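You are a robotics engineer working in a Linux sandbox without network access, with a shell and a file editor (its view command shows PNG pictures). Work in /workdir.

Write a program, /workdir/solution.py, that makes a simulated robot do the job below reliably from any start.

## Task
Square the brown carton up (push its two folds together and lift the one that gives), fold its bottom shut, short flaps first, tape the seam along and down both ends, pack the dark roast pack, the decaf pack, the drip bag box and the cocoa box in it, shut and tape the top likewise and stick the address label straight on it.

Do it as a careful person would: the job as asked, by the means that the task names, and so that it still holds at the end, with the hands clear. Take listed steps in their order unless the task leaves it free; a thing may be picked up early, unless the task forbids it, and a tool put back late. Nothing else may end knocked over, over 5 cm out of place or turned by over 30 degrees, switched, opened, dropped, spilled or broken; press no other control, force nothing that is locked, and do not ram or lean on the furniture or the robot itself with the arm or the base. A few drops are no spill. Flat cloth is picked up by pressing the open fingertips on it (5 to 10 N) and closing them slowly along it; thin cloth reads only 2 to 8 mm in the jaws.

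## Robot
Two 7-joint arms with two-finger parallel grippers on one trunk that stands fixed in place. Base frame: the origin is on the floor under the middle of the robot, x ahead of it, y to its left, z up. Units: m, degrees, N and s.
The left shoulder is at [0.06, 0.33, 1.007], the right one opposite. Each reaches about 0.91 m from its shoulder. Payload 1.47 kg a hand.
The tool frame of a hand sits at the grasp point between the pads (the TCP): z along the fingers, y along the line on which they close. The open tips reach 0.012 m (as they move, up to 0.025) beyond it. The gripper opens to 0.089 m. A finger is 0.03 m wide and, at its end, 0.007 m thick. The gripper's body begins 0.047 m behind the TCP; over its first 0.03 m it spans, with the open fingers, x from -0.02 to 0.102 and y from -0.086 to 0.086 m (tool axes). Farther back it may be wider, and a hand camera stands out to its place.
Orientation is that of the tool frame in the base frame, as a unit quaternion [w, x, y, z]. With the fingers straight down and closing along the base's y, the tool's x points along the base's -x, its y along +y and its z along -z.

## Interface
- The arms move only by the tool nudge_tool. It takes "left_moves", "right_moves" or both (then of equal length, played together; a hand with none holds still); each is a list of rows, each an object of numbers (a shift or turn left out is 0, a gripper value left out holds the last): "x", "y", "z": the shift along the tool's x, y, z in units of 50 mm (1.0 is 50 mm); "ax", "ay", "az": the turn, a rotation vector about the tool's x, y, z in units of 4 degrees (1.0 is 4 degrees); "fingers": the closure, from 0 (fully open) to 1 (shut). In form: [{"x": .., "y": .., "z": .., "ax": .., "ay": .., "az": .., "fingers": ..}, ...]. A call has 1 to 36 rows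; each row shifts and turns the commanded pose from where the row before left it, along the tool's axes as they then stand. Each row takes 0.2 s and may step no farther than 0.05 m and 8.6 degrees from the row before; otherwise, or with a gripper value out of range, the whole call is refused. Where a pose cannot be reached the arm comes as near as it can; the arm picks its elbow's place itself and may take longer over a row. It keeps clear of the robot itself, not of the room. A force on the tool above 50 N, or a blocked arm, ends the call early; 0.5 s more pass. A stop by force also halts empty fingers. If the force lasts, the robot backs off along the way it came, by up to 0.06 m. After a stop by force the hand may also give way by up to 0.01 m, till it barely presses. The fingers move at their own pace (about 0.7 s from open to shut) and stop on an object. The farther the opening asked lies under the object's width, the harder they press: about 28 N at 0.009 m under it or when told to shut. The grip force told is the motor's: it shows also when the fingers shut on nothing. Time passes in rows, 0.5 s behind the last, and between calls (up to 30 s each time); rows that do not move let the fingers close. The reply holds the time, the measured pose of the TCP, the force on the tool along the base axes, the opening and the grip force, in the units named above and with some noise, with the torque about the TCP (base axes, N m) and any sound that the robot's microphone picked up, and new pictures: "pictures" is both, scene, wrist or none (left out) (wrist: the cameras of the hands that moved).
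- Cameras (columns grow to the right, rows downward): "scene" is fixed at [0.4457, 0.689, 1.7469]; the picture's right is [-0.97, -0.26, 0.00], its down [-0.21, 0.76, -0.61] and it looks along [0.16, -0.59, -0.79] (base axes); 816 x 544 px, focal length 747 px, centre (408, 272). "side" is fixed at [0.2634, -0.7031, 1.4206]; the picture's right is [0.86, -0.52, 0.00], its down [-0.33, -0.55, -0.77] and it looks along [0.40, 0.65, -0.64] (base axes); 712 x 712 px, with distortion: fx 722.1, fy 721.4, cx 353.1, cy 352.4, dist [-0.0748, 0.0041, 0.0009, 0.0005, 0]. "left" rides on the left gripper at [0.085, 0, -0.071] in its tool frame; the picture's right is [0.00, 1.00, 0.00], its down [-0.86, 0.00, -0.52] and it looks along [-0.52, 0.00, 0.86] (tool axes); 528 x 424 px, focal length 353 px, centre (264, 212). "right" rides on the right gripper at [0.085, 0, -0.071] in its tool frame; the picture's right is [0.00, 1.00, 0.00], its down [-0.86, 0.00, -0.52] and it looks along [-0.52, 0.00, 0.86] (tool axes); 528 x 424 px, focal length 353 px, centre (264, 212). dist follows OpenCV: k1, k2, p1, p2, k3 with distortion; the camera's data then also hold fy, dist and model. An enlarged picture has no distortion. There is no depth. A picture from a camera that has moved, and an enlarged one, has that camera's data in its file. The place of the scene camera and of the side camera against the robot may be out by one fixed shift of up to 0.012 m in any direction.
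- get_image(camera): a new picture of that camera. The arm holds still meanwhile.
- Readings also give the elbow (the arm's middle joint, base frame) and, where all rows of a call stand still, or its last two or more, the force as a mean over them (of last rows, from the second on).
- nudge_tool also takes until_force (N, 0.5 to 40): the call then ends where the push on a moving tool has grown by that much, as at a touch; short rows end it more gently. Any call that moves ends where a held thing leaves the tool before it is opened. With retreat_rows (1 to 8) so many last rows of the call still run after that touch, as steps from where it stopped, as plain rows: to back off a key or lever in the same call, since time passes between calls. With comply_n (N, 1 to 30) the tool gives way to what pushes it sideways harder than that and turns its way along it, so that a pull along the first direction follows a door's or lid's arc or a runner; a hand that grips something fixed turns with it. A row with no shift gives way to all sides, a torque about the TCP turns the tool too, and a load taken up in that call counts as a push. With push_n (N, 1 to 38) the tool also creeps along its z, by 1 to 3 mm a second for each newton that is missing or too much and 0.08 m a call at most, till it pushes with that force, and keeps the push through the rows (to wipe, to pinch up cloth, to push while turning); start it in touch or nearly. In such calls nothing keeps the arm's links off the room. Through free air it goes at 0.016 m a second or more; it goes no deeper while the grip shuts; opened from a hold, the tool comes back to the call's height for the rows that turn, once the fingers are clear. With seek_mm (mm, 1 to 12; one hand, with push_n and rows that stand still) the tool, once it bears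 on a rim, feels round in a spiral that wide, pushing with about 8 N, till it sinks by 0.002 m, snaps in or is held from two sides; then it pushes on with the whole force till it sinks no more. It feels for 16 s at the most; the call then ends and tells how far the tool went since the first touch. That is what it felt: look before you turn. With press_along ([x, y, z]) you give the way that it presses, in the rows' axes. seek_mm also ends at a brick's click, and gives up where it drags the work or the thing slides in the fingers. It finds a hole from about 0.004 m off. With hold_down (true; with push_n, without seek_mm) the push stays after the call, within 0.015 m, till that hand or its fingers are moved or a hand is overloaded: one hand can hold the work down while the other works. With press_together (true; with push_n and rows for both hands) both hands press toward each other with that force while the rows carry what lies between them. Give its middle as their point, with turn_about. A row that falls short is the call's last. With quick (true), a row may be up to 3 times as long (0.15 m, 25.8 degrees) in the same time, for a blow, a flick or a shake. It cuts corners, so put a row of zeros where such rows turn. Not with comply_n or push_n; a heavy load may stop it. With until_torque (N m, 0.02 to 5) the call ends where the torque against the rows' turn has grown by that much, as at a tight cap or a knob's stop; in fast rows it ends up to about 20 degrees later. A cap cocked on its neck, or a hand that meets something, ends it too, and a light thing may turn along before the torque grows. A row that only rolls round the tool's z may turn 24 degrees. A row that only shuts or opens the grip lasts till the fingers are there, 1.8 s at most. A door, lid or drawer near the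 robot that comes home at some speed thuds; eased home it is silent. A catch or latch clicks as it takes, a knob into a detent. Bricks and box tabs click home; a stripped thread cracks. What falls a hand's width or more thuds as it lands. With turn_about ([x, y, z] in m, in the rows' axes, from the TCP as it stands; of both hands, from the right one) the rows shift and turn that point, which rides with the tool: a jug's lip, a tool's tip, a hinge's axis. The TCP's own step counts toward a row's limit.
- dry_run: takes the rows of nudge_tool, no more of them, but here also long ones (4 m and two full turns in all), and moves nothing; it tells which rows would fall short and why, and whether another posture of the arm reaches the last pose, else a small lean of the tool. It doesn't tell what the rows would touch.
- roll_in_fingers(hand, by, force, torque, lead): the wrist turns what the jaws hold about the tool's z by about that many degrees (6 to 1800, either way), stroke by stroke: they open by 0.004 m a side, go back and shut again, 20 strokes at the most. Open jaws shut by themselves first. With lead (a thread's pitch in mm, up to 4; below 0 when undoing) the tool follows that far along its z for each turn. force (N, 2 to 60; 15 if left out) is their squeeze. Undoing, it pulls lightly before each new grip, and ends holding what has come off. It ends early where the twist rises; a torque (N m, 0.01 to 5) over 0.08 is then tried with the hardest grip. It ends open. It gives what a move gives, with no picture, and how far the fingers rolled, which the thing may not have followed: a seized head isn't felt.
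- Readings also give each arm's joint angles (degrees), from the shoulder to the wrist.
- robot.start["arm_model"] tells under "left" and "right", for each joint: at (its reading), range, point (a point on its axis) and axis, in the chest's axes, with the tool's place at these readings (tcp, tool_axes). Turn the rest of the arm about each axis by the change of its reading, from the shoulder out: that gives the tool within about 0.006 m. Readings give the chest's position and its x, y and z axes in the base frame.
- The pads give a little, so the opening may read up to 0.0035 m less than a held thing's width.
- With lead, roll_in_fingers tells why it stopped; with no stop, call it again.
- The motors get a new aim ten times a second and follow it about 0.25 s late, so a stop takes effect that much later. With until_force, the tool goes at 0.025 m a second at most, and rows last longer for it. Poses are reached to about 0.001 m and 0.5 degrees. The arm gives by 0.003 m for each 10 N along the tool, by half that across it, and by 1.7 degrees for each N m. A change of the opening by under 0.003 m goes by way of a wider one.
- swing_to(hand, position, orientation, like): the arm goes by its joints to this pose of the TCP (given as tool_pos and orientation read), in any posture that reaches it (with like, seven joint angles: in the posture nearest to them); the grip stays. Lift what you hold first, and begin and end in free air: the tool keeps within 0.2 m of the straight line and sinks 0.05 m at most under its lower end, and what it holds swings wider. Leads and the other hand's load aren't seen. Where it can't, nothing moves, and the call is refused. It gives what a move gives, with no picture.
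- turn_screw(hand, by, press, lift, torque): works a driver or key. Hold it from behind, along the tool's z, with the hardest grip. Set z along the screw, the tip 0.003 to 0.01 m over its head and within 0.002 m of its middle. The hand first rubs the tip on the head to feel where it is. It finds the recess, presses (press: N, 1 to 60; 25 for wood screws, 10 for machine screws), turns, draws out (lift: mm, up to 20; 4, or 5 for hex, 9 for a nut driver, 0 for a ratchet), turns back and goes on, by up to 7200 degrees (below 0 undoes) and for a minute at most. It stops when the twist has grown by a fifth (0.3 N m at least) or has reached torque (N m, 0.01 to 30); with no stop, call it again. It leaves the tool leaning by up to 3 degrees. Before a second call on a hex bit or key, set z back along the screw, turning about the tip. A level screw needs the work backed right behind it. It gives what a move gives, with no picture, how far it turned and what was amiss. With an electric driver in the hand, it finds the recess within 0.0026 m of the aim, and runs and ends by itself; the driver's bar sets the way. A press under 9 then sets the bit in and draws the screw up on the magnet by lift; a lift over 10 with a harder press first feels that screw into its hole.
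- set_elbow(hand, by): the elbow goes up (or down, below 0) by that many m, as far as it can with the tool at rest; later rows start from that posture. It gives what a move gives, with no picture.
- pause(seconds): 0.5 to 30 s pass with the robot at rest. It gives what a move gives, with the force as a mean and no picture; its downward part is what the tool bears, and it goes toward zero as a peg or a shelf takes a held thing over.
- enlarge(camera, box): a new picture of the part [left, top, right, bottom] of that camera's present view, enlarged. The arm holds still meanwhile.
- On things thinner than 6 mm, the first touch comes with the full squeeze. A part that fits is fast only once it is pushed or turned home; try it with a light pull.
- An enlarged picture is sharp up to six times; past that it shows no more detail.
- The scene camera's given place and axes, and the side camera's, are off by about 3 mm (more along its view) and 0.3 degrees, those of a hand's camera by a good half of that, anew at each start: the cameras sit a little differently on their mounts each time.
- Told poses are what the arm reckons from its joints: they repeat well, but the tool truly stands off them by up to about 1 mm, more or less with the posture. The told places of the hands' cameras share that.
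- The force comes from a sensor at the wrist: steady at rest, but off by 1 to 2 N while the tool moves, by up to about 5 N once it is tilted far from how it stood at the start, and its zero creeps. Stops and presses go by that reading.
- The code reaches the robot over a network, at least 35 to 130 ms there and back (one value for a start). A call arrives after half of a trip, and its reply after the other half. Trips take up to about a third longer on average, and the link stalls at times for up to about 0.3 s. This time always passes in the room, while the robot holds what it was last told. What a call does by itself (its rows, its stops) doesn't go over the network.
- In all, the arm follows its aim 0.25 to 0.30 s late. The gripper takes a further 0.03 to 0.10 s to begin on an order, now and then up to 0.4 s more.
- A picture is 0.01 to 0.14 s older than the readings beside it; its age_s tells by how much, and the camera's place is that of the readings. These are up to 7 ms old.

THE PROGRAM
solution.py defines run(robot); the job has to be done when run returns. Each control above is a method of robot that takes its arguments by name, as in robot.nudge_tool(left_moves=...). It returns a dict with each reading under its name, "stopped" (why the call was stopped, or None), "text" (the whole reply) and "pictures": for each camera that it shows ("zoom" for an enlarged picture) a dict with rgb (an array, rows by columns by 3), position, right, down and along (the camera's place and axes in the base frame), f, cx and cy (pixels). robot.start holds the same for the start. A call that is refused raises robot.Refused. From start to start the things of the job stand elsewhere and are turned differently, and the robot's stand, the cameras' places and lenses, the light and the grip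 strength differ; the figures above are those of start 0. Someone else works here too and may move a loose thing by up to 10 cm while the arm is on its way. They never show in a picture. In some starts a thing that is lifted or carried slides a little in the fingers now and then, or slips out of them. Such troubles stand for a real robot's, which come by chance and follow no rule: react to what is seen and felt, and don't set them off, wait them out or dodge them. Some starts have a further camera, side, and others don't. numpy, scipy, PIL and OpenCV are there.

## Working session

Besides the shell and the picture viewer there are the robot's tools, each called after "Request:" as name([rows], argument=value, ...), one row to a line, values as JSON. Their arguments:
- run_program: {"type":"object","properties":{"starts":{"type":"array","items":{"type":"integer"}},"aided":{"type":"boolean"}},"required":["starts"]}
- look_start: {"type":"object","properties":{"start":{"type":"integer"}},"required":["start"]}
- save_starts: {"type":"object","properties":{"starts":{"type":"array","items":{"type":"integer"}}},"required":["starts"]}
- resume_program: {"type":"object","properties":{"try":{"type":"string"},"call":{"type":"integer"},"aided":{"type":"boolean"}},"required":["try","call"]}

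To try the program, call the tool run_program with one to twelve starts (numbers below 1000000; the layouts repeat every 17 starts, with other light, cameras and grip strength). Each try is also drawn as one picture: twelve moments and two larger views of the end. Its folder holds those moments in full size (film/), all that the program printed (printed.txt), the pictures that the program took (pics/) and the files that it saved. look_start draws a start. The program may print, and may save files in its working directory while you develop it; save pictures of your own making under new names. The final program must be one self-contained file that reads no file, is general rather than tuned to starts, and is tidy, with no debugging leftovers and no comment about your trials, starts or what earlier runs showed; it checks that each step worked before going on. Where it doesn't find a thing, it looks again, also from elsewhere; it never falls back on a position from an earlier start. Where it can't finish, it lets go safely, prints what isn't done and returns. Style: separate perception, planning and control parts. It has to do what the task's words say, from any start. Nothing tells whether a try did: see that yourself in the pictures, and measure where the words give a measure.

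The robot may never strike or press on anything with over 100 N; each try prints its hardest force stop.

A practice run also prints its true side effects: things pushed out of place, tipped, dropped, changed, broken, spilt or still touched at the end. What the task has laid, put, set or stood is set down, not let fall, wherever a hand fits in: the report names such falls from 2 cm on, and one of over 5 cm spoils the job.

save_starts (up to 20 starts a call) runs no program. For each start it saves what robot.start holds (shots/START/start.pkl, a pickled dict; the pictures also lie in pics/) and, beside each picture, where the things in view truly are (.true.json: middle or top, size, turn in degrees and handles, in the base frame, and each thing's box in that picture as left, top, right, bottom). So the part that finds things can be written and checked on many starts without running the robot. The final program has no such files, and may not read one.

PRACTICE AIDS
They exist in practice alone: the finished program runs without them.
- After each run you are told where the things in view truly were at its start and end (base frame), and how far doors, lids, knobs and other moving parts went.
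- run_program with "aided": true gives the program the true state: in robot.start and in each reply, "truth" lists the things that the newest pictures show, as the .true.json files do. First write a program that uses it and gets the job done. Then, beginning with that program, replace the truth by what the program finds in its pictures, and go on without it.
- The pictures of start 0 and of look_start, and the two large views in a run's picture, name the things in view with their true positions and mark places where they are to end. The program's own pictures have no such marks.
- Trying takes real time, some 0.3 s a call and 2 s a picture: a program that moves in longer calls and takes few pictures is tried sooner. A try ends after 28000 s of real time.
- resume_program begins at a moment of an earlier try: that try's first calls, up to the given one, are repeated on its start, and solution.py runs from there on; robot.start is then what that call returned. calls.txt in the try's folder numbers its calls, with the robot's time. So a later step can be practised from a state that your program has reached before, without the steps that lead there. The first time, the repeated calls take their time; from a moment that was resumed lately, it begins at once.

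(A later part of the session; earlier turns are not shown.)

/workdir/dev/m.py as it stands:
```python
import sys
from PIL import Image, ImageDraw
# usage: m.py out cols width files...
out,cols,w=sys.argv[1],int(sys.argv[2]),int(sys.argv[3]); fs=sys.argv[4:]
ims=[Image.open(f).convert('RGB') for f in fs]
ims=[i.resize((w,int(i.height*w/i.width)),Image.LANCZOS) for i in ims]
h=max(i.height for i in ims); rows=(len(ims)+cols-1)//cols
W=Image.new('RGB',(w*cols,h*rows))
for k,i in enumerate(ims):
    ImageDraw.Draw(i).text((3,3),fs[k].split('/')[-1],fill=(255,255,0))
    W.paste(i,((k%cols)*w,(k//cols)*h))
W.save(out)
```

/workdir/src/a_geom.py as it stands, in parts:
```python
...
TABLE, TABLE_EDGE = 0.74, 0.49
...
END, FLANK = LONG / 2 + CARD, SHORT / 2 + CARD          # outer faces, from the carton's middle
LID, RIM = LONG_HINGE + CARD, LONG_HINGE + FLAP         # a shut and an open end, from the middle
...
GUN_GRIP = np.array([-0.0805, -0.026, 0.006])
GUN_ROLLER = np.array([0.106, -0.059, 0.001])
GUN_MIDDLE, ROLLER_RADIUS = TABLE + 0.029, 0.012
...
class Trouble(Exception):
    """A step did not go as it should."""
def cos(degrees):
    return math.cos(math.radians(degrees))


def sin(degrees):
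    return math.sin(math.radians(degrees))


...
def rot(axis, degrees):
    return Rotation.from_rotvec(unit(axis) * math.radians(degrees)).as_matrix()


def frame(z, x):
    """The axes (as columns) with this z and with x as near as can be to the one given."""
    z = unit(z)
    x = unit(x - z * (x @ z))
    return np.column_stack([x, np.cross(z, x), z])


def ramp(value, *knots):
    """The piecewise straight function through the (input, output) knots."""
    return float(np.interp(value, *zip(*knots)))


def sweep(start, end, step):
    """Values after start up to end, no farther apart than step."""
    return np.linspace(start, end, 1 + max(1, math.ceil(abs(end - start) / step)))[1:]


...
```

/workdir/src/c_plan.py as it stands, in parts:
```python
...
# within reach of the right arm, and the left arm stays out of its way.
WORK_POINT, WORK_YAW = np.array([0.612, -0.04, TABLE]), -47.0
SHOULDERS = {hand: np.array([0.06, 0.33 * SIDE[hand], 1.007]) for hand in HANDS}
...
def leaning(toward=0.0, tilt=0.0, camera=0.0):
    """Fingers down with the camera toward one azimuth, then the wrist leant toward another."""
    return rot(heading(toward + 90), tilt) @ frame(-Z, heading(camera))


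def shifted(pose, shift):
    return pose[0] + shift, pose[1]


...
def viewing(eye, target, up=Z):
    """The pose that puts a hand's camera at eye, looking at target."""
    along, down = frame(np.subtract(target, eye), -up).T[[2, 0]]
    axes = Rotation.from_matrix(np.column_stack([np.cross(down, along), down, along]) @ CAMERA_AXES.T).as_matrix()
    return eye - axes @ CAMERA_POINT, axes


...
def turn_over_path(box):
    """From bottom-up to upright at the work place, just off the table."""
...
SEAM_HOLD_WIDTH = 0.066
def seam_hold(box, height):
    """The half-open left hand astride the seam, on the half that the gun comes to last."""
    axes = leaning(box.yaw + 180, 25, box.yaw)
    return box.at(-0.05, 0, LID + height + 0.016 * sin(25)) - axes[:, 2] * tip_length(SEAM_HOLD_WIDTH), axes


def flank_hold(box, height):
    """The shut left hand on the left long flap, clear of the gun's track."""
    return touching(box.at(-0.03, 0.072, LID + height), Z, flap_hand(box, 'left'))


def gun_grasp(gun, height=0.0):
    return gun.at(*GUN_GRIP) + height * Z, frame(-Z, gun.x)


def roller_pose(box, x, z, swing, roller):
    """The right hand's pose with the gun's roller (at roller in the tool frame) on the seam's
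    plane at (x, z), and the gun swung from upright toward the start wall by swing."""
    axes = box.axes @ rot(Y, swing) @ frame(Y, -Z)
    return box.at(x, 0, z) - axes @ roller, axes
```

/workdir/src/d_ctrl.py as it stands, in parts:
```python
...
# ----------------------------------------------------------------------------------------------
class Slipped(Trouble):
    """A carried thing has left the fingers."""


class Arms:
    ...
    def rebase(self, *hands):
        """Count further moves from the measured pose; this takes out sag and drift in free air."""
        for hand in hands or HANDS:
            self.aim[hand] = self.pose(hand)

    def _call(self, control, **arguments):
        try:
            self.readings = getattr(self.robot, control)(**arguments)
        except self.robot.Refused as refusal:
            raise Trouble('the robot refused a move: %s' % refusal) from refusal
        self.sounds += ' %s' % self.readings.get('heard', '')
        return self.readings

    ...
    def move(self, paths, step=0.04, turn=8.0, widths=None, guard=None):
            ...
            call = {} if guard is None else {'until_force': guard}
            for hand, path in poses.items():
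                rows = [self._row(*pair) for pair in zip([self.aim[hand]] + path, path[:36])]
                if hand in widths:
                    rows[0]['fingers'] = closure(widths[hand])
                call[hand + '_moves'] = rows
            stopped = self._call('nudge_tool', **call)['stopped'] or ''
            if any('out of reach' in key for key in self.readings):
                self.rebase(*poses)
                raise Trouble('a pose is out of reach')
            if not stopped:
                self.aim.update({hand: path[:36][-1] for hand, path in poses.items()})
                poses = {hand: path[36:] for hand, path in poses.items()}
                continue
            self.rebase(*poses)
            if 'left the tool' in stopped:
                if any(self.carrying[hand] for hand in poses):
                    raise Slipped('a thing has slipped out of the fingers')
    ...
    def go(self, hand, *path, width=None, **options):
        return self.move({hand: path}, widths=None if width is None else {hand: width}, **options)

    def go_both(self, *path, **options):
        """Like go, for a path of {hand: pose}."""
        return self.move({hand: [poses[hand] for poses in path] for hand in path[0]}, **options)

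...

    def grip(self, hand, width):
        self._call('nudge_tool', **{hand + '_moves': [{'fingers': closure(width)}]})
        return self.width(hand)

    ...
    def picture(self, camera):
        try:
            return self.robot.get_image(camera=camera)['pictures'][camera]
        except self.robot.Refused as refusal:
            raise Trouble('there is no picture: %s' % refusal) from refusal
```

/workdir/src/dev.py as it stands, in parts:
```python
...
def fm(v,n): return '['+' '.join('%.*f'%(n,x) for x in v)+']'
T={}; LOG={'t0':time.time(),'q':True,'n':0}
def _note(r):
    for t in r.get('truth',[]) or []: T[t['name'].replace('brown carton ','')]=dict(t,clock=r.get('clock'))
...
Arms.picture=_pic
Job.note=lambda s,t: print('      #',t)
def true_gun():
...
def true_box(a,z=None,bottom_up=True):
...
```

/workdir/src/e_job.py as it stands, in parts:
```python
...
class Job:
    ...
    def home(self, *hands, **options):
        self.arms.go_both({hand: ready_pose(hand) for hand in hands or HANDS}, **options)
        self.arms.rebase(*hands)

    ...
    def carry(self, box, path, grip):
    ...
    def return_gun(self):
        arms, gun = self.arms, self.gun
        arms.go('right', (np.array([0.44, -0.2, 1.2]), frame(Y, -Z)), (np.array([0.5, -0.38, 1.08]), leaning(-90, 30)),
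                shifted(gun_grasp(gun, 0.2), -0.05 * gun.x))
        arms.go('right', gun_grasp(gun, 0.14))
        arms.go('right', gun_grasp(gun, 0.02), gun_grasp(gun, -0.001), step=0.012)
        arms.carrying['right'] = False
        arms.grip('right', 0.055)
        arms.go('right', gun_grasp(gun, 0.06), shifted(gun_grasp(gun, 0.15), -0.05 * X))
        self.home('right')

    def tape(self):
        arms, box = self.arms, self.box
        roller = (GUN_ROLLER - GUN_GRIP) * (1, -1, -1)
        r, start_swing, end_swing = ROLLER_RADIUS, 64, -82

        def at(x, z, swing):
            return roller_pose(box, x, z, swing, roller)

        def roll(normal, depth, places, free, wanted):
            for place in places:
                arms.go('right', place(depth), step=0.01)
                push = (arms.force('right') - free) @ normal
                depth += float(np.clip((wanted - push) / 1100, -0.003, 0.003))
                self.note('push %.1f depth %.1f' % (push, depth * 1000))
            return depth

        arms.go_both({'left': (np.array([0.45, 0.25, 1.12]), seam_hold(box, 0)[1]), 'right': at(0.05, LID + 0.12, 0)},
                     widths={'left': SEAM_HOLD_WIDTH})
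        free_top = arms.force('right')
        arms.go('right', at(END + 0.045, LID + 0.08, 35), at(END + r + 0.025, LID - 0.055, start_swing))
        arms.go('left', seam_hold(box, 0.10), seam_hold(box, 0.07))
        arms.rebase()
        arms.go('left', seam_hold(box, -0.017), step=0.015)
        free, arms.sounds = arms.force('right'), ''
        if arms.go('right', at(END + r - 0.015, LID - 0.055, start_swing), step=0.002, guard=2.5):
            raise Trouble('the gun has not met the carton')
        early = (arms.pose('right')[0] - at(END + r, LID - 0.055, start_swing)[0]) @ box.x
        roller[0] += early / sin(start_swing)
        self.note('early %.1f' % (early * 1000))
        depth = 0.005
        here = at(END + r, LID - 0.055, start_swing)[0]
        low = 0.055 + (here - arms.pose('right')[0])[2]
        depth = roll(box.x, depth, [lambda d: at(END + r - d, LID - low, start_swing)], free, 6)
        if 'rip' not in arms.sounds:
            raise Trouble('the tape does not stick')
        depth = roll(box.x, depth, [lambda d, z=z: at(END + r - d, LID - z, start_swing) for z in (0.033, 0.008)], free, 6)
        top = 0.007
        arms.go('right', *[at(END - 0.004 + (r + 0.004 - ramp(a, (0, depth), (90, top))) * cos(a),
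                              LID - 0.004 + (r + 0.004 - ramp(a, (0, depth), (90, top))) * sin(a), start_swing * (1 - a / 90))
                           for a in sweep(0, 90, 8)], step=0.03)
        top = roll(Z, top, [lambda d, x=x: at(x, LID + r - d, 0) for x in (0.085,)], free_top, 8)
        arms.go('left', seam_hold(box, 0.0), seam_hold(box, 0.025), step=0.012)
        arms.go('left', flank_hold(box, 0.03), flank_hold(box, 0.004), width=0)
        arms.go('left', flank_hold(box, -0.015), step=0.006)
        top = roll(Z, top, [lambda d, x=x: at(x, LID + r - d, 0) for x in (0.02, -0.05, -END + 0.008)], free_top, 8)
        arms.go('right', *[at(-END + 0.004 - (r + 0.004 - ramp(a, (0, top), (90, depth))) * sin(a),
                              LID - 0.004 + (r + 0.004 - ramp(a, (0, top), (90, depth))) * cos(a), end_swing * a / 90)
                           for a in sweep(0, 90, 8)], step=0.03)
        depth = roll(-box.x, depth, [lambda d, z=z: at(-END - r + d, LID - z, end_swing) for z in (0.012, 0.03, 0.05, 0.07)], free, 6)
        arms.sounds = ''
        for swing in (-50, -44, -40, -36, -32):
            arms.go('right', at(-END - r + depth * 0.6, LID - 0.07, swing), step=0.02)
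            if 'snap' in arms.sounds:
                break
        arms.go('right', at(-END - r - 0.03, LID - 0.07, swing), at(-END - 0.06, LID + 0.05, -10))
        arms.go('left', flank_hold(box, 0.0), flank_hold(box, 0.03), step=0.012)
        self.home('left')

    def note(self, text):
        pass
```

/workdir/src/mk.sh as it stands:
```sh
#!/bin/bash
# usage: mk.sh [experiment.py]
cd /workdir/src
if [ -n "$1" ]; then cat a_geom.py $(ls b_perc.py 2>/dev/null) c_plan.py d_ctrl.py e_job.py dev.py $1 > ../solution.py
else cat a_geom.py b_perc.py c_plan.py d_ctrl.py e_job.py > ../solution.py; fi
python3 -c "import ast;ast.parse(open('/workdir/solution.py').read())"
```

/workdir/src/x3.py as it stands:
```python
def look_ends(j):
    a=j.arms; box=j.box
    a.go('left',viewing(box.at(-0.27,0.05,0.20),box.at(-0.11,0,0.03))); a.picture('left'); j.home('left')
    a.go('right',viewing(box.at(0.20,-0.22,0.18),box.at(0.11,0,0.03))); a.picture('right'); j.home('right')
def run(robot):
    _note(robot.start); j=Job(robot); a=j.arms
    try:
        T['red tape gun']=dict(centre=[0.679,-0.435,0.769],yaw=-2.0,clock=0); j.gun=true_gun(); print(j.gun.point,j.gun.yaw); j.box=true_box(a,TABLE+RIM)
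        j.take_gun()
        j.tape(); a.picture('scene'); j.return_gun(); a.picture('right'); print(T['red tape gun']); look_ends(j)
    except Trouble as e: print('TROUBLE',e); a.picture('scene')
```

```bash
cd /workdir/src; python3 - <<'EOF'
s=open('e_job.py').read()
a=s.index("    def tape(self):")
b=s.index("    def note(self")
s=s[:a]+'''    def tape(self):
        arms, box = self.arms, self.box
        track = Track(box)

        def roll(normal, depth, poses, free, wanted):
            for pose in poses:
                arms.go('right', pose(depth), step=0.01)
                force = arms.force('right') - free
                depth += float(np.clip((wanted - force @ normal) / STIFFNESS, -0.003, 0.003))
                self.note('push %.1f drag %.1f depth %.1f' % (force @ normal, force @ np.cross(box.y, normal), depth * 1000))
                if force @ np.cross(box.y, normal) > 6:
                    raise Trouble('the gun does not roll')
            return depth

        arms.go_both({'left': (np.array([0.45, 0.25, 1.12]), seam_hold(box, 0)[1]), 'right': track.above()},
                     widths={'left': SEAM_HOLD_WIDTH})
        free_top = arms.force('right')
        arms.go('right', track.before())
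        arms.set_elbow('right', box.point[2] + 0.18)
        arms.go('right', track.start_wall(TAPE_LEG, -0.025))
        arms.go('left', seam_hold(box, 0.10), seam_hold(box, 0.07))
        arms.rebase()
        arms.go('left', seam_hold(box, -0.016), step=0.015)
        free, arms.sounds = arms.force('right'), ''
        depth, push = arms.feel('right', lambda d: track.start_wall(TAPE_LEG, d), box.x, -0.010, 0.018, 1.5)
        track.lengthen(push / STIFFNESS - depth)
        self.note('early %.1f' % ((push / STIFFNESS - depth) * 1000))
        depth = roll(box.x, 0.005, [lambda d, z=z: track.start_wall(z, d) for z in (TAPE_LEG, 0.033, 0.008)], free, 5.5)
        if 'rip' not in arms.sounds:
            raise Trouble('the tape does not stick')
        arms.go('right', *track.first_corner(depth, 0.0025))
        top = roll(Z, 0.005, [lambda d, x=x: track.top(x, d) for x in (0.082, 0.075)], free_top, 8)
        arms.go('left', seam_hold(box, 0.0), seam_hold(box, 0.025), step=0.012)
        arms.go('left', flank_hold(box, 0.03), flank_hold(box, 0.004), width=0)
        arms.go('left', flank_hold(box, -0.015), step=0.006)
        top = roll(Z, top, [lambda d, x=x: track.top(x, d) for x in (0.02, -0.045, -END + 0.012)], free_top, 8)
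        arms.go('right', *track.second_corner(top, 0.004))
        depth = roll(-box.x, 0.004, [lambda d, z=z: track.end_wall(z, d) for z in (0.012, 0.02, 0.035, 0.052, 0.07)], free, 5.5)
        arms.sounds = ''
        for swing in (-50, -44, -40, -36, -32, -27):
            arms.go('right', track.end_wall(0.07, depth * 0.7, swing), step=0.02)
            if 'snap' in arms.sounds:
                break
        arms.go('right', track.end_wall(0.07, -0.03, swing), track.after())
        arms.go('left', flank_hold(box, 0.0), flank_hold(box, 0.03), step=0.012)
        self.home('left')
        arms.go('right', track.above(), track.before())
        arms.set_elbow('right', 1.3)

'''+s[b:]
s=s.replace("arms.go('right', (np.array([0.44, -0.2, 1.2]), frame(Y, -Z)), (np.array([0.5, -0.38, 1.08]), leaning(-90, 30)),\n                shifted(gun_grasp(gun, 0.2), -0.05 * gun.x))",
"arms.go('right', (np.array([0.56, -0.38, 1.14]), leaning(-100, 40)), shifted(gun_grasp(gun, 0.2), -0.05 * gun.x))")
open('e_job.py','w').write(s)

s=open('c_plan.py').read()
a=s.index("def roller_pose")
s=s[:a]+'''class Track:
    """The right hand's poses that lead the gun's roller up one end wall, along the seam and down
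    the other. Depth is how far the roller is aimed into the card; swing leans the gun toward the
    start wall."""

    START_SWING, END_SWING = 62, -68

    def __init__(self, box):
        self.box, self.roller = box, (GUN_ROLLER - GUN_GRIP) * (1, -1, -1)

    def lengthen(self, early):
        """Allow for a roller that has met the start wall sooner than planned."""
        self.roller[0] += early / sin(self.START_SWING)

    def pose(self, x, z, swing):
        axes = self.box.axes @ rot(Y, swing) @ frame(Y, -Z)
        return self.box.at(x, 0, z) - axes @ self.roller, axes

    def above(self):
        return self.pose(0.05, LID + 0.12, 0)

    def before(self):
        return self.pose(END + 0.045, LID + 0.08, 35)

    def after(self):
        return self.pose(-END - 0.06, LID + 0.05, -10)

    def start_wall(self, down, depth):
        return self.pose(END + ROLLER_RADIUS - depth, LID - down, self.START_SWING)

    def top(self, x, depth):
        return self.pose(x, LID + ROLLER_RADIUS - depth, 0)

    def end_wall(self, down, depth, swing=END_SWING):
        return self.pose(-END - ROLLER_RADIUS + depth, LID - down, swing)

    def corner(self, side, rise, depth, swing):
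        radius = ROLLER_RADIUS + 0.003 - depth
        return self.pose(side * (END - 0.003 + radius * cos(rise)), LID - 0.003 + radius * sin(rise), swing)

    def first_corner(self, wall_depth, top_depth):
        return [self.corner(1, rise, ramp(rise, (0, wall_depth), (30, top_depth)),
                            ramp(rise, (15, self.START_SWING), (90, 10))) for rise in sweep(0, 90, 10)]

    def second_corner(self, top_depth, wall_depth):
        return [self.corner(-1, rise, ramp(rise, (0, wall_depth), (60, wall_depth), (90, top_depth)),
                            ramp(rise, (20, self.END_SWING), (90, 0))) for rise in sweep(90, 0, 8)]
'''
s=s.replace("WORK_POINT, WORK_YAW = np.array([0.612, -0.04, TABLE]), -47.0","WORK_POINT, WORK_YAW = np.array([0.612, -0.04, TABLE]), -42.0\nTAPE_LEG = 0.055")
open('c_plan.py','w').write(s)

s=open('d_ctrl.py').read()
s=s.replace("            self.rebase(*poses)\n            if 'left the tool'","            self.rebase()\n            if 'left the tool'")
s=s.replace("    def grip(self, hand, width):",'''    def feel(self, hand, pose_at, normal, depth, deepest, force):
        """Go to ever deeper poses until a face pushes back; gives that depth and the push."""
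        free = self.force(hand)
        while depth <= deepest:
            self.go(hand, pose_at(depth), step=0.005)
            push = (self.force(hand) - free) @ normal
            if push > force:
                return depth, push
            depth += 0.003
        raise Trouble('the %s hand has met nothing' % hand)

    def set_elbow(self, hand, height):
        self._call('set_elbow', hand=hand, by=float(height - self.readings[hand + '_elbow'][2]))
        self.rebase(hand)

    def grip(self, hand, width):''')
s=s.replace("class Slipped(Trouble):","STIFFNESS = 1150.0      # N/m, of a hand that is aimed into something firm\n\n\nclass Slipped(Trouble):")
open('d_ctrl.py','w').write(s)
EOF
./mk.sh x3.py
```

```text
(no output)
```

Request:
resume_program(try="039_start7", call=60, aided=true)

```text
start 7: the program ran to its end; ended at 214 s after 34 calls; force stops 0; side effects: parcel front bottom is still touched; parcel gun is still touched; picture: runs/044_start7/film.png
truly, at the start (base frame, m): brown carton middle [0.655, 0.1, 0.742], turned -90.0 degrees; dark roast pack middle [0.588, 0.28, 0.762], turned -95.0 degrees; brown carton inside top [0.605, 0.099, 0.838], turned -90.0 degrees; decaf pack middle [0.587, -0.27, 0.762], turned -26.0 degrees; drip bag box middle [0.876, 0.254, 0.76], turned -134.0 degrees; cocoa box middle [0.754, -0.317, 0.761], turned -1.0 degrees; address label middle [0.636, 0.43, 0.815], turned -94.0 degrees; brown carton back bottom flap middle [0.551, -0.091, 0.752], turned to 0.0 degrees (shut 90.0, open 0.0); brown carton right bottom flap middle [0.555, -0.106, 0.745], turned to -0.0 degrees (shut 90.0, open 0.0); brown carton back wall middle [0.655, -0.09, 0.752], turned to 178.0 degrees (shut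 90.0, open 0.0); brown carton right wall middle [0.655, -0.106, 0.745], turned to 2.0 degrees (shut 90.0, open 0.0); brown carton front bottom flap middle [0.551, 0.099, 0.742], turned to 0.0 degrees (shut 90.0, open 0.0); brown carton left bottom flap middle [0.555, 0.114, 0.749], turned to 0.0 degrees (shut 90.0, open 0.0); brown carton left wall middle [0.654, 0.115, 0.749], turned to 2.0 degrees (shut 90.0, open 0.0); brown carton back top flap middle [0.759, -0.09, 0.752], turned to 0.0 degrees (shut 90.0, open 0.0); brown carton right top flap middle [0.755, -0.105, 0.745], turned to -0.0 degrees (shut 90.0, open 0.0)
truly, at the end (base frame, m): brown carton middle [0.692, 0.025, 0.891], turned 134.0 degrees; dark roast pack middle [0.588, 0.28, 0.762], turned -95.0 degrees; brown carton inside top [0.623, -0.042, 0.941], turned 134.0 degrees; decaf pack middle [0.587, -0.27, 0.762], turned -26.0 degrees; drip bag box middle [0.876, 0.254, 0.76], turned -134.0 degrees; cocoa box middle [0.754, -0.317, 0.761], turned -1.0 degrees; address label middle [0.636, 0.43, 0.815], turned -94.0 degrees; brown carton front bottom flap middle [0.658, -0.009, 0.947], turned to 90.2 degrees (shut 90.0, open 0.0); red tape gun middle [0.454, 0.133, 1.044], turned -46.0 degrees; brown carton right bottom flap middle [0.576, 0.005, 0.943], turned to 89.9 degrees (shut 90.0, open 0.0); brown carton right wall middle [0.543, 0.04, 0.891], turned to 88.3 degrees (shut 90.0, open 0.0); brown carton left bottom flap middle [0.666, -0.086, 0.943], turned to 89.9 degrees (shut 90.0, open 0.0); brown carton back bottom flap middle [0.584, -0.072, 0.947], turned to 90.2 degrees (shut 90.0, open 0.0); brown carton front top flap middle [0.691, 0.023, 0.788], turned to 2.1 degrees (shut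 90.0, open 0.0); brown carton left wall middle [0.698, -0.121, 0.891], turned to 88.3 degrees (shut 90.0, open 0.0); brown carton back wall middle [0.549, -0.106, 0.891], turned to 91.7 degrees (shut 90.0, open 0.0)
truly, parts that move: brown carton back bottom flap turns from 90 (shut) to 0 (open) degrees: 0 at the start, 0 to 90.3 on the way, 90.2 at the end; brown carton right bottom flap turns from 90 (shut) to 0 (open) degrees: -0 at the start, -0 to 90 on the way, 89.9 at the end; brown carton back wall turns from 90 (shut) to 0 (open) degrees: 178 at the start, 91.6 to 178 on the way, 91.7 at the end; brown carton right wall turns from 90 (shut) to 0 (open) degrees: 2 at the start, 2 to 88.4 on the way, 88.3 at the end; brown carton front bottom flap turns from 90 (shut) to 0 (open) degrees: 0 at the start, 0 to 90.2 on the way, 90.2 at the end; brown carton left bottom flap turns from 90 (shut) to 0 (open) degrees: 0 at the start, 0 to 90 on the way, 89.9 at the end; brown carton left wall turns from 90 (shut) to 0 (open) degrees: 2 at the start, 2 to 88.4 on the way, 88.3 at the end; brown carton back top flap turns from 90 (shut) to 0 (open) degrees: 0 at the start, 0 to 1.8 on the way, 1.1 at the end
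.2 -4.8] w22 q[-51 77 95 86 -22 10 160] 
13 t179.9/52 r[845 -280 953] F[0.6 -0.3 -5.0] w22 q[-50 98 91 83 -9 11 152] 
14 t183.1/56 l[579 2 1046] F[-0.3 -0.4 -0.6] w66 q[12 9 20 102 4 45 -17] 
15 t185.1/59 l[580 1 970] F[-2.0 1.2 14.8] w70 q[12 13 20 111 4 32 -18] 
       C[691 26 891] y134 t90 kb=90 fb=90 lb=90 rb=90 rw=88
16 t187.1/63 r[834 -270 954] F[0.9 -0.3 -4.6] w22 q[-52 99 91 87 -8 8 152] 
17 t187.8/65 r[833 -269 954] F[1.4 -0.4 -4.6] w22 q[-52 98 90 88 -8 8 152] 
18 t188.7/66 r[832 -269 953] F[3.3 -2.5 -4.9] w22 q[-52 98 90 88 -8 7 152] 
      # early 6.9
19 t189.4/68 r[831 -269 957] F[4.3 -3.8 -4.9] w22 q[-52 98 90 89 -8 7 152] 
      # push 5.0 drag 0.2 depth 5.5
20 t190.7/70 r[831 -269 978] F[4.2 -3.6 -4.9] w22 q[-52 95 90 89 -7 6 153] !! rip
      # push 4.7 drag 0.2 depth 6.1
21 t191.9/73 r[830 -268 1003] F[4.2 -4.0 -5.3] w22 q[-52 92 90 90 -5 6 155] !! rip
      # push 5.0 drag 0.6 depth 6.5
22 t194.5/78 r[738 -170 1146] F[0.8 0.2 -2.5] w22 q[-56 69 90 111 -17 -11 138] !! rip
23 t196.5/83 r[696 -126 1155] F[1.6 -0.5 3.5] w22 q[-56 60 89 119 -17 -21 136] !! rip
      # push 8.1 drag 0.9 depth 4.9
24 t197.3/86 r[690 -121 1155] F[1.6 -0.7 4.0] w22 q[-56 59 89 120 -16 -22 136] !! rip
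      # push 8.6 drag 1.1 depth 4.4
25 t198.7/88 l[578 2 979] F[-0.3 -0.4 0.7] w66 q[12 12 20 110 4 34 -18] !! stopped in row 5 (left hand): the held thing left the tool; the commanded pose is now the measured one
26 t200.4/92 l[579 1 999] F[-0.1 -0.1 -0.5] w66 q[12 11 20 107 4 38 -17] 
27 t202.8/96 l[650 49 976] F[-0.4 -0.4 -0.2] w0 q[-3 30 20 88 40 58 -6] 
       C[691 26 891] y134 t90 kb=90 fb=90 ft=2 lb=90 rb=90 rw=88
28 t204.2/99 l[651 49 969] F[-4.3 3.2 16.0] w0 q[-3 30 21 89 41 57 -7] 
       C[692 26 891] y134 t90 kb=90 fb=90 ft=2 lb=90 rb=90 rw=88
29 t206.0/103 r[652 -82 1156] F[1.4 -0.7 3.9] w22 q[-55 53 90 126 -12 -30 136] !! rip
      # push 8.5 drag 0.9 depth 4.0
30 t208.1/107 r[607 -35 1156] F[1.4 -0.9 4.2] w22 q[-51 46 91 131 -5 -39 137] !! rip, rip
      # push 8.8 drag 1.1 depth 3.3
31 t209.8/111 r[568 6 1156] F[1.5 -0.7 4.4] w22 q[-45 39 91 134 1 -45 139] !! rip
      # push 9.0 drag 1.0 depth 2.4
32 t212.8/117 r[414 166 1050] F[-2.4 4.1 3.0] w22 q[20 35 51 131 19 -76 77] 
       C[692 25 891] y134 t90 kb=90 fb=90 ft=2 lb=90 rb=90 rw=88
33 t213.7/119 r[412 168 1043] F[-4.0 6.5 6.7] w22 q[21 36 50 130 18 -77 76] 
      # push 8.2 drag 11.4 depth 1.6
TROUBLE the gun does not roll
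34 pic scene C[692 25 891] y134 t90 kb=90 fb=90 ft=2 lb=90 rb=90 rw=88
```

```bash
cd /workdir/src; sed -n 14,18p ../runs/044_start7/printed.txt | cut -c1-150; python3 - <<'EOF'
s=open('c_plan.py').read()
a=s.index("    def second_corner")
s=s[:a]+'''    def second_corner(self, top_depth, wall_depth):
        return [self.corner(-1, rise, ramp(rise, (45, wall_depth), (90, top_depth)),
                            ramp(rise, (0, -50), (45, -20), (90, 0))) for rise in sweep(90, 0, 10)]
'''
open('c_plan.py','w').write(s)
s=open('e_job.py').read()
s=s.replace("track.second_corner(top, 0.004))","track.second_corner(top - 0.001, 0.002), track.end_wall(0.010, 0.002, -60))")
s=s.replace("roll(-box.x, 0.004, [lambda d, z=z: track.end_wall(z, d) for z in (0.012, 0.02, 0.035, 0.052, 0.07)]","roll(-box.x, 0.003, [lambda d, z=z: track.end_wall(z, d) for z in (0.016, 0.024, 0.036, 0.052, 0.07)]")
s=s.replace("box.point[2] + 0.18)","box.point[2] + 0.24)")
open('e_job.py','w').write(s)
s=open('dev.py').read()
s=s.replace("Job.note=lambda s,t: print('      #',t)","""def _n(s,t,h='right'):
    a=s.arms; p,R=a.pose(h); q,Q=a.aim[h]
    print('      #',t,'dev',fm(Q.T@(p-q)*1000,1),fm(np.degrees(Rotation.from_matrix(Q.T@R).as_rotvec()),1),'tq',fm(R.T@a.readings[h+'_wrist_torque'],2),'el',fm(a.readings[h+'_elbow'],2))
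Job.note=_n""")
open('dev.py','w').write(s)
EOF
./mk.sh x3.py
```

```text
11 t175.3/45 r[818 -253 1164] F[1.0 -0.1 -4.8] w22 q[-28 32 34 80 92 40 98] 
12 t177.9/49 r[818 -254 1165] F[1.0 -0.2 -4.8] w22 q[-51 77 95 86 -22 10 160] 
13 t179.9/52 r[845 -280 953] F[0.6 -0.3 -5.0] w22 q[-50 98 91 83 -9 11 152] 
14 t183.1/56 l[579 2 1046] F[-0.3 -0.4 -0.6] w66 q[12 9 20 102 4 45 -17] 
15 t185.1/59 l[580 1 970] F[-2.0 1.2 14.8] w70 q[12 13 20 111 4 32 -18] 
```

Request:
resume_program(try="039_start7", call=60, aided=true)

```text
start 7: the program ran to its end; ended at 263 s after 64 calls; force stops 0; side effects: none; picture: runs/045_start7/film.png
truly, at the start (base frame, m): brown carton middle [0.655, 0.1, 0.742], turned -90.0 degrees; dark roast pack middle [0.588, 0.28, 0.762], turned -95.0 degrees; brown carton inside top [0.605, 0.099, 0.838], turned -90.0 degrees; decaf pack middle [0.587, -0.27, 0.762], turned -26.0 degrees; drip bag box middle [0.876, 0.254, 0.76], turned -134.0 degrees; cocoa box middle [0.754, -0.317, 0.761], turned -1.0 degrees; address label middle [0.636, 0.43, 0.815], turned -94.0 degrees; brown carton back bottom flap middle [0.551, -0.091, 0.752], turned to 0.0 degrees (shut 90.0, open 0.0); brown carton right bottom flap middle [0.555, -0.106, 0.745], turned to -0.0 degrees (shut 90.0, open 0.0); brown carton back wall middle [0.655, -0.09, 0.752], turned to 178.0 degrees (shut 90.0, open 0.0); brown carton right wall middle [0.655, -0.106, 0.745], turned to 2.0 degrees (shut 90.0, open 0.0); brown carton front bottom flap middle [0.551, 0.099, 0.742], turned to 0.0 degrees (shut 90.0, open 0.0); brown carton left bottom flap middle [0.555, 0.114, 0.749], turned to 0.0 degrees (shut 90.0, open 0.0); brown carton left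 wall middle [0.654, 0.115, 0.749], turned to 2.0 degrees (shut 90.0, open 0.0); brown carton back top flap middle [0.759, -0.09, 0.752], turned to 0.0 degrees (shut 90.0, open 0.0); brown carton right top flap middle [0.755, -0.105, 0.745], turned to -0.0 degrees (shut 90.0, open 0.0)
truly, at the end (base frame, m): brown carton middle [0.693, 0.026, 0.891], turned 136.0 degrees; dark roast pack middle [0.588, 0.28, 0.762], turned -95.0 degrees; brown carton inside top [0.626, -0.043, 0.941], turned 136.0 degrees; decaf pack middle [0.587, -0.27, 0.762], turned -26.0 degrees; drip bag box middle [0.876, 0.254, 0.76], turned -134.0 degrees; cocoa box middle [0.754, -0.317, 0.761], turned -1.0 degrees; address label middle [0.636, 0.43, 0.815], turned -94.0 degrees; brown carton back wall middle [0.556, -0.11, 0.891], turned to 91.6 degrees (shut 90.0, open 0.0); brown carton back bottom flap middle [0.589, -0.075, 0.947], turned to 90.1 degrees (shut 90.0, open 0.0); brown carton right wall middle [0.544, 0.036, 0.891], turned to 88.4 degrees (shut 90.0, open 0.0); brown carton left bottom flap middle [0.671, -0.085, 0.943], turned to 89.9 degrees (shut 90.0, open 0.0); brown carton right bottom flap middle [0.578, 0.002, 0.943], turned to 89.9 degrees (shut 90.0, open 0.0); brown carton back top flap middle [0.556, -0.109, 0.788], turned to 0.9 degrees (shut 90.0, open 0.0); brown carton left wall middle [0.705, -0.119, 0.891], turned to 88.4 degrees (shut 90.0, open 0.0); brown carton front bottom flap middle [0.66, -0.008, 0.947], turned to 90.2 degrees (shut 90.0, open 0.0); label feeder middle [0.664, 0.429, 0.777], turned -94.0 degrees
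truly, parts that move: brown carton back bottom flap turns from 90 (shut) to 0 (open) degrees: 0 at the start, 0 to 90.3 on the way, 90.1 at the end; brown carton right bottom flap turns from 90 (shut) to 0 (open) degrees: -0 at the start, -0 to 90 on the way, 89.9 at the end; brown carton back wall turns from 90 (shut) to 0 (open) degrees: 178 at the start, 91.6 to 178 on the way, 91.6 at the end; brown carton right wall turns from 90 (shut) to 0 (open) degrees: 2 at the start, 2 to 88.4 on the way, 88.4 at the end; brown carton front bottom flap turns from 90 (shut) to 0 (open) degrees: 0 at the start, 0 to 90.2 on the way, 90.2 at the end; brown carton left bottom flap turns from 90 (shut) to 0 (open) degrees: 0 at the start, 0 to 90 on the way, 89.9 at the end; brown carton left wall turns from 90 (shut) to 0 (open) degrees: 2 at the start, 2 to 88.4 on the way, 88.4 at the end; brown carton back top flap turns from 90 (shut) to 0 (open) degrees: 0 at the start, 0 to 1.8 on the way, 0.9 at the end
[-2.5 3.1 -3.9] w22 q[14 54 57 129 9 -84 69] 
      # push 4.8 drag 0.9 depth 7.8 dev [-1.6 2.1 0.0] [-0.0 -0.3 1.1] tq [0.03 -0.13 0.72] el [0.29 -0.22 1.16]
40 t218.6/146 r[447 131 1025] F[-0.5 1.1 -4.8] w22 q[1 50 67 133 9 -78 82] 
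       C[694 25 891] y134 t90 kb=90 fb=90 ft=3 lb=90 rb=90 rw=88
41 t219.4/149 r[457 120 1038] F[-1.4 2.5 -3.8] w22 q[-4 50 71 134 9 -76 87] 
42 t220.2/151 r[463 114 1047] F[-4.0 4.7 -2.2] w22 q[-7 50 74 135 10 -74 90] 
43 t221.1/153 r[470 106 1054] F[-4.5 4.3 -0.1] w22 q[-10 51 76 136 9 -73 92] 
       C[695 25 891] y135 t90 kb=90 fb=90 ft=2 lb=90 rb=90 rw=88
44 t221.9/155 r[477 99 1060] F[-6.6 7.1 2.4] w22 q[-14 52 78 136 8 -72 95] 
       C[695 25 891] y136 t90 kb=90 fb=90 lb=90 rb=90 rw=88
45 t222.7/156 r[487 89 1070] F[-7.3 8.6 6.2] w23 q[-18 53 81 137 8 -69 98] 
46 t224.3/160 r[495 81 1190] F[1.1 0.3 -4.3] w22 q[-29 47 104 130 30 -57 101] !! snap
47 t225.9/164 l[649 50 1000] F[-0.1 -0.4 -0.9] w0 q[-3 28 20 86 40 61 -4] 
       C[693 26 891] y136 t90 kb=90 fb=90 lb=90 rb=90 rw=88
48 t228.5/170 l[449 301 1078] F[-0.3 -0.1 -0.4] w0 q[-11 -34 13 135 8 58 -2] 
49 t231.8/178 r[819 -254 1165] F[1.1 0.3 -4.2] w22 q[-51 59 84 84 42 13 114] 
50 t233.8/183 r[819 -255 1166] F[1.4 0.2 -4.3] w22 q[-20 30 22 80 99 45 98] !! row 1
51 pic scene C[693 26 891] y136 t90 kb=90 fb=90 lb=90 rb=90 rw=88
52 t239.8/195 r[583 -449 975] F[0.3 0.3 -4.2] w22 q[-24 13 13 99 -3 68 -9] 
53 t241.6/199 r[633 -452 916] F[0.1 0.3 -4.0] w22 q[-22 25 12 93 -6 63 -6] 
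54 t244.6/205 r[632 -452 777] F[0.4 0.7 -0.2] w22 q[-21 36 10 101 -8 43 -5] 
55 t246.6/208 r[633 -451 775] F[0.3 0.4 0.0] w55 q[-20 37 10 99 -8 45 -4] 
56 t248.3/211 r[583 -451 926] F[0.1 0.1 0.7] w55 q[-23 15 11 105 -3 60 -8] 
57 t250.5/214 r[449 -299 1081] F[0.4 0.7 0.1] w55 q[-16 -35 17 135 11 59 -5] 
58 pic right C[693 26 891] y136 t90 kb=90 fb=90 lb=90 rb=90 rw=88
{'name': 'red tape gun', 'centre': [0.679, -0.437, 0.769], 'size': [0.307, 0.125, 0.058], 'yaw': -2.0, 'tilt': 0, 'foot_top_z': [0.74, 0.798], 'handles': [[0.585, -0.45, 0.769]], 'clock': 248.3}
59 t253.5/219 l[490 146 992] F[-0.7 0.2 -0.6] w0 q[87 -56 -72 150 75 9 -134] 
60 pic left C[693 26 891] y136 t90 kb=90 fb=90 lb=90 rb=90 rw=88
61 t256.3/223 l[450 300 1080] F[-0.3 0.0 0.2] w0 q[-12 -34 14 135 9 59 -3] 
62 t259.5/226 r[628 -273 984] F[1.0 -0.2 0.1] w55 q[13 28 -37 116 103 100 -137] 
63 pic right C[693 26 891] y136 t90 kb=90 fb=90 lb=90 rb=90 rw=88
64 t262.7/231 r[450 -301 1080] F[0.6 0.4 0.2] w55 q[-12 -34 13 135 9 59 -3]
```

```bash
cd /workdir; sed -n '14,72p' runs/045_start7/printed.txt | cut -c1-170; ls runs/045_start7/pics; python3 dev/m.py /tmp/m.png 3 528 $(ls runs/045_start7/pics/*.png | tail -4 | grep -v 999)
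```

```text
11 t175.3/46 r[818 -253 1164] F[1.0 -0.1 -4.8] w22 q[-28 32 34 80 92 40 98] 
12 t177.2/50 r[818 -254 1165] F[1.0 -0.4 -4.7] w22 q[-52 64 88 86 27 10 124] 
13 t179.2/53 r[846 -281 954] F[0.6 -0.2 -4.9] w22 q[-49 86 83 81 32 14 124] 
14 t181.6/58 l[579 1 1047] F[-0.1 -0.6 0.4] w66 q[12 9 20 102 4 45 -17] 
15 t183.4/62 l[580 1 970] F[-1.6 1.0 14.8] w70 q[12 13 20 111 3 32 -18] 
       C[691 26 891] y134 t90 kb=90 fb=90 lb=90 rb=90 rw=88
16 t185.6/67 r[836 -270 954] F[0.9 -0.2 -4.7] w22 q[-50 87 84 85 33 11 122] 
       C[692 26 891] y134 t90 kb=90 fb=90 lb=90 rb=90 rw=88
17 t186.4/69 r[833 -268 954] F[0.7 -0.2 -4.7] w22 q[-51 87 85 86 34 11 122] 
18 t187.2/71 r[830 -266 954] F[0.9 -0.1 -4.7] w22 q[-51 87 85 87 34 10 121] 
19 t188.0/73 r[829 -264 953] F[1.2 -0.2 -4.6] w22 q[-51 87 85 87 34 10 121] 
20 t188.8/76 r[828 -264 955] F[3.3 -2.9 -4.5] w22 q[-52 88 86 88 34 9 120] 
      # early 1.1 dev [-2.7 -0.7 -0.3] [0.0 -0.5 -0.3] tq [-0.11 0.01 -0.37] el [0.28 -0.53 1.02]
21 t189.6/77 r[828 -264 955] F[4.3 -3.9 -4.0] w22 q[-52 88 86 88 34 8 120] !! rip
      # push 5.0 drag -0.8 depth 5.5 dev [-4.0 -1.9 -0.8] [0.1 -0.6 -0.4] tq [-0.07 -0.00 -0.40] el [0.28 -0.53 1.02]
22 t190.9/81 r[827 -264 976] F[3.8 -4.0 -5.2] w22 q[-52 85 86 89 35 8 121] !! rip
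      # push 4.7 drag 0.4 depth 6.2 dev [-3.5 -2.7 -1.4] [0.2 -0.6 -0.8] tq [-0.09 0.03 -0.58] el [0.28 -0.53 1.03]
23 t192.1/84 r[827 -264 1001] F[4.7 -4.6 -4.8] w22 q[-52 82 86 89 36 8 123] !! rip
      # push 5.7 drag 0.0 depth 6.0 dev [-4.2 -2.8 -1.2] [0.2 -0.6 -0.8] tq [-0.07 -0.03 -0.56] el [0.28 -0.53 1.05]
24 t194.6/92 r[737 -170 1139] F[0.9 0.0 -4.5] w22 q[-56 71 98 111 19 -11 102] 
25 t196.6/97 r[695 -126 1148] F[1.4 -0.6 2.3] w22 q[-56 69 100 119 16 -21 98] !! rip
      # push 6.9 drag 0.8 depth 6.0 dev [-2.8 -0.0 0.1] [0.2 -0.3 0.2] tq [-0.10 -0.07 0.19] el [0.26 -0.52 1.12]
26 t197.4/100 r[690 -121 1148] F[1.5 -0.8 4.0] w22 q[-55 69 100 120 16 -22 98] !! rip
      # push 8.6 drag 1.1 depth 5.4 dev [-3.9 0.8 -0.3] [0.0 -0.4 0.2] tq [-0.11 -0.01 0.20] el [0.26 -0.52 1.12]
27 t198.8/103 l[578 2 976] F[0.0 -0.3 0.7] w69 q[12 12 20 110 3 34 -17] !! stopped in row 4 (left hand): the held thing left the tool; the commanded pose is now the measu
28 t199.8/105 l[578 2 998] F[-0.5 -0.1 -0.3] w66 q[12 11 20 108 4 38 -18] 
29 t202.3/111 l[650 49 975] F[-0.4 -0.2 -0.6] w0 q[-3 30 20 88 40 58 -6] 
       C[692 26 891] y134 t90 kb=90 fb=90 ft=2 lb=90 rb=90 rw=88
30 t203.8/113 l[651 50 969] F[-4.4 3.4 17.7] w0 q[-3 30 21 89 41 57 -8] 
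       C[692 27 891] y134 t90 kb=90 fb=90 ft=3 lb=90 rb=90 rw=88
31 t205.6/117 r[652 -82 1148] F[1.6 -1.1 5.3] w22 q[-53 68 102 126 17 -31 99] !! rip
       C[693 27 891] y134 t90 kb=90 fb=90 ft=3 lb=90 rb=90 rw=88
      # push 9.9 drag 1.3 depth 3.8 dev [-3.4 -0.6 -0.5] [0.2 -0.2 -0.1] tq [-0.13 -0.00 0.21] el [0.26 -0.51 1.13]
32 t207.6/122 r[607 -35 1148] F[1.3 -0.6 2.7] w22 q[-47 65 103 130 19 -41 100] !! rip
      # push 7.3 drag 0.8 depth 4.4 dev [-1.8 0.1 -0.3] [0.1 0.0 -0.1] tq [-0.10 0.00 0.18] el [0.28 -0.49 1.14]
33 t209.3/126 r[567 6 1148] F[1.7 -1.0 4.4] w22 q[-41 63 103 133 20 -50 102] !! rip
      # push 9.0 drag 1.3 depth 3.5 dev [-2.3 0.6 -0.7] [0.2 0.0 -0.0] tq [-0.18 -0.01 0.24] el [0.29 -0.46 1.15]
34 t212.2/132 r[429 150 1062] F[-0.2 1.2 -4.5] w22 q[4 44 69 131 18 -76 74] 
       C[693 26 891] y134 t90 kb=90 fb=90 ft=3 lb=90 rb=90 rw=88
35 t213.6/134 r[418 162 1035] F[-1.2 1.9 -4.1] w22 q[11 46 63 130 16 -79 68] 
      # push 3.0 drag 0.7 depth 5.1 dev [-0.2 1.0 0.6] [0.0 -0.1 0.6] tq [-0.01 -0.06 0.55] el [0.27 -0.24 1.19]
36 t214.4/136 r[418 161 1026] F[-1.6 2.6 -4.1] w22 q[11 47 62 130 15 -80 68] !! rip
      # push 3.8 drag 0.7 depth 6.6 dev [-1.1 1.4 0.1] [-0.1 -0.2 0.9] tq [-0.01 -0.09 0.67] el [0.28 -0.24 1.19]
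37 t215.4/138 r[419 160 1015] F[-2.6 3.7 -4.1] w22 q[12 49 61 130 13 -81 69] !! rip
      # push 5.3 drag 0.7 depth 6.8 dev [-1.9 1.4 -0.1] [-0.0 -0.3 1.1] tq [0.04 -0.13 0.75] el [0.28 -0.24 1.18]
38 t216.4/140 r[419 160 999] F[-2.4 3.5 -4.0] w22 q[13 51 59 130 11 -83 69] 
      # push 5.0 drag 0.8 depth 7.2 dev [-1.8 1.6 0.2] [-0.0 -0.3 1.1] tq [0.02 -0.08 0.74] el [0.29 -0.23 1.17]
39 t217.4/143 r[419 160 980] F[-2.5 3.1 -3.9] w22 q[14 54 57 129 9 -84 69] 
      # push 4.8 drag 0.9 depth 7.8 dev [-1.6 2.1 0.0] [-0.0 -0.3 1.1] tq [0.03 -0.13 0.72] el [0.29 -0.22 1.16]
40 t218.6/146 r[447 131 1025] F[-0.5 1.1 -4.8] w22 q[1 50 67 133 9 -78 82] 
       C[694 25 891] y134 t90 kb=90 fb=90 ft=3 lb=90 rb=90 rw=88
41 t219.4/149 r[457 120 1038] F[-1.4 2.5 -3.8] w22 q[-4 50 71 134 9 -76 87] 
42 t220.2/151 r[463 114 1047] F[-4.0 4.7 -2.2] w22 q[-7 50 74 135 10 -74 90] 
43 t221.1/153 r[470 106 1054] F[-4.5 4.3 -0.1] w22 q[-10 51 76 136 9 -73 92] 
       C[695 25 891] y135 t90 kb=90 fb=90 ft=2 lb=90 rb=90 rw=88
44 t221.9/155 r[477 99 1060] F[-6.6 7.1 2.4] w22 q[-14 52 78 136 8 -72 95] 
       C[695 25 891] y136 t90 kb=90 fb=90 lb=90 rb=90 rw=88
45 t222.7/156 r[487 89 1070] F[-7.3 8.6 6.2] w23 q[-18 53 81 137 8 -69 98] 
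46 t224.3/160 r[495 81 1190] F[1.1 0.3 -4.3] w22 q[-29 47 104 130 30 -57 101] !! snap
084_right.json
084_right.png
085_scene.json
085_scene.png
143_scene.json
143_scene.png
151_right.json
151_right.png
153_left.json
153_left.png
156_right.json
156_right.png
```

View /tmp/m.png

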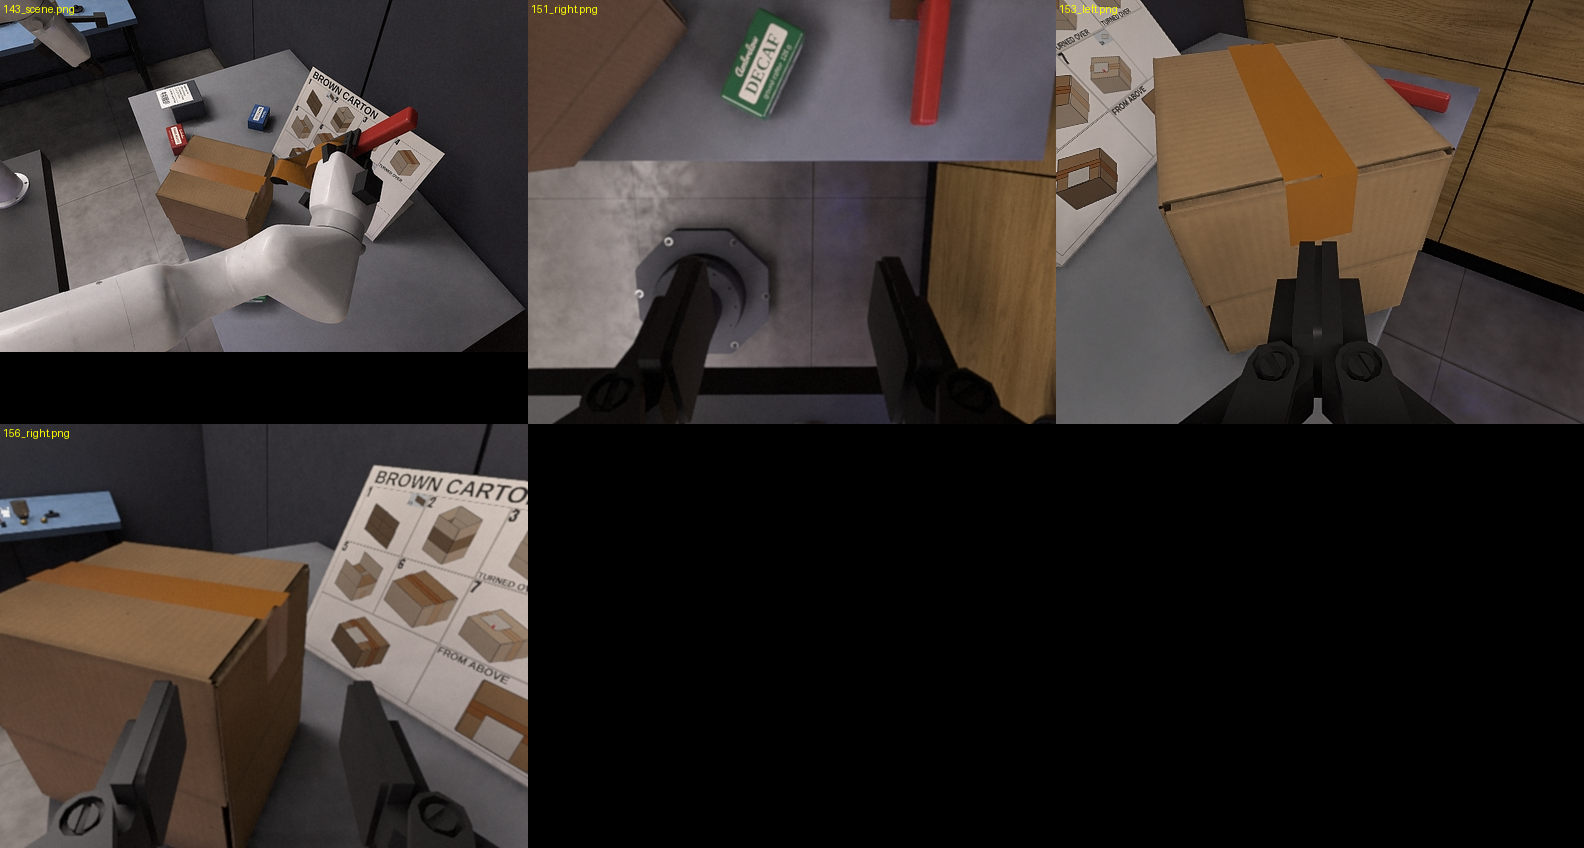

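```bash
cd /workdir/src
python3 - <<'EOF'
s=open('e_job.py').read()
s=s.replace("""        arms.go_both({'left': (np.array([0.45, 0.25, 1.12]), seam_hold(box, 0)[1]), 'right': track.above()},
                     widths={'left': SEAM_HOLD_WIDTH})
        free_top = arms.force('right')
""","""        arms.go_both({'left': (np.array([0.45, 0.30, 1.12]), seam_hold(box, 0)[1]), 'right': track.above()},
                     widths={'left': SEAM_HOLD_WIDTH})
        free_top = arms.force('right')
        arms.go('right', (arms.aim['right'][0], track.end_wall(0, 0)[1]))
        free_end = arms.force('right')
        arms.go('right', track.above())
""")
a=s.index("        arms.go('right', *track.second_corner"); b=s.index("        arms.sounds = ''\n        for swing")
s=s[:a]+"""        arms.go('right', *track.second_corner(top - 0.001, 0.003))
        depth = roll(-box.x, 0.004, [lambda d, z=z: track.end_wall(z, d, ramp(z, (0.006, -56), (0.016, track.END_SWING)))
                                     for z in (0.006, 0.010, 0.016, 0.030, 0.052, 0.075)], free_end, 5.5)
"""+s[b:]
s=s.replace("track.end_wall(0.07, depth * 0.7, swing)","track.end_wall(0.075, depth * 0.7, swing)").replace("track.end_wall(0.07, -0.03, swing)","track.end_wall(0.075, -0.03, swing)")
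s=s.replace("(-50, -44, -40, -36, -32, -27)","(-50, -44, -40, -36, -32)")
open('e_job.py','w').write(s)
s=open('c_plan.py').read()
s=s.replace("START_SWING, END_SWING = 62, -68","START_SWING, END_SWING = 62, -72")
open('c_plan.py','w').write(s)
EOF
tail -3 ../runs/045_start7/calls.txt
cat > x5.py <<'EOF'
def run(robot):
    _note(robot.start); j=Job(robot); a=j.arms
    try:
        j.box=true_box(a,TABLE+RIM)
        j.carry(j.box,turn_over_path(j.box),(0,-0.02)); j.box=true_box(a,TABLE+LID)
        a.go('left',viewing(j.box.at(-0.1,0.1,0.42),j.box.at(0,0,0))); a.picture('left'); j.home('left')
    except Trouble as e: print('TROUBLE',e); a.picture('scene')
EOF
./mk.sh x5.py
```

```text
122 259.5 s nudge_tool
123 259.6 s get_image
124 262.7 s nudge_tool
```

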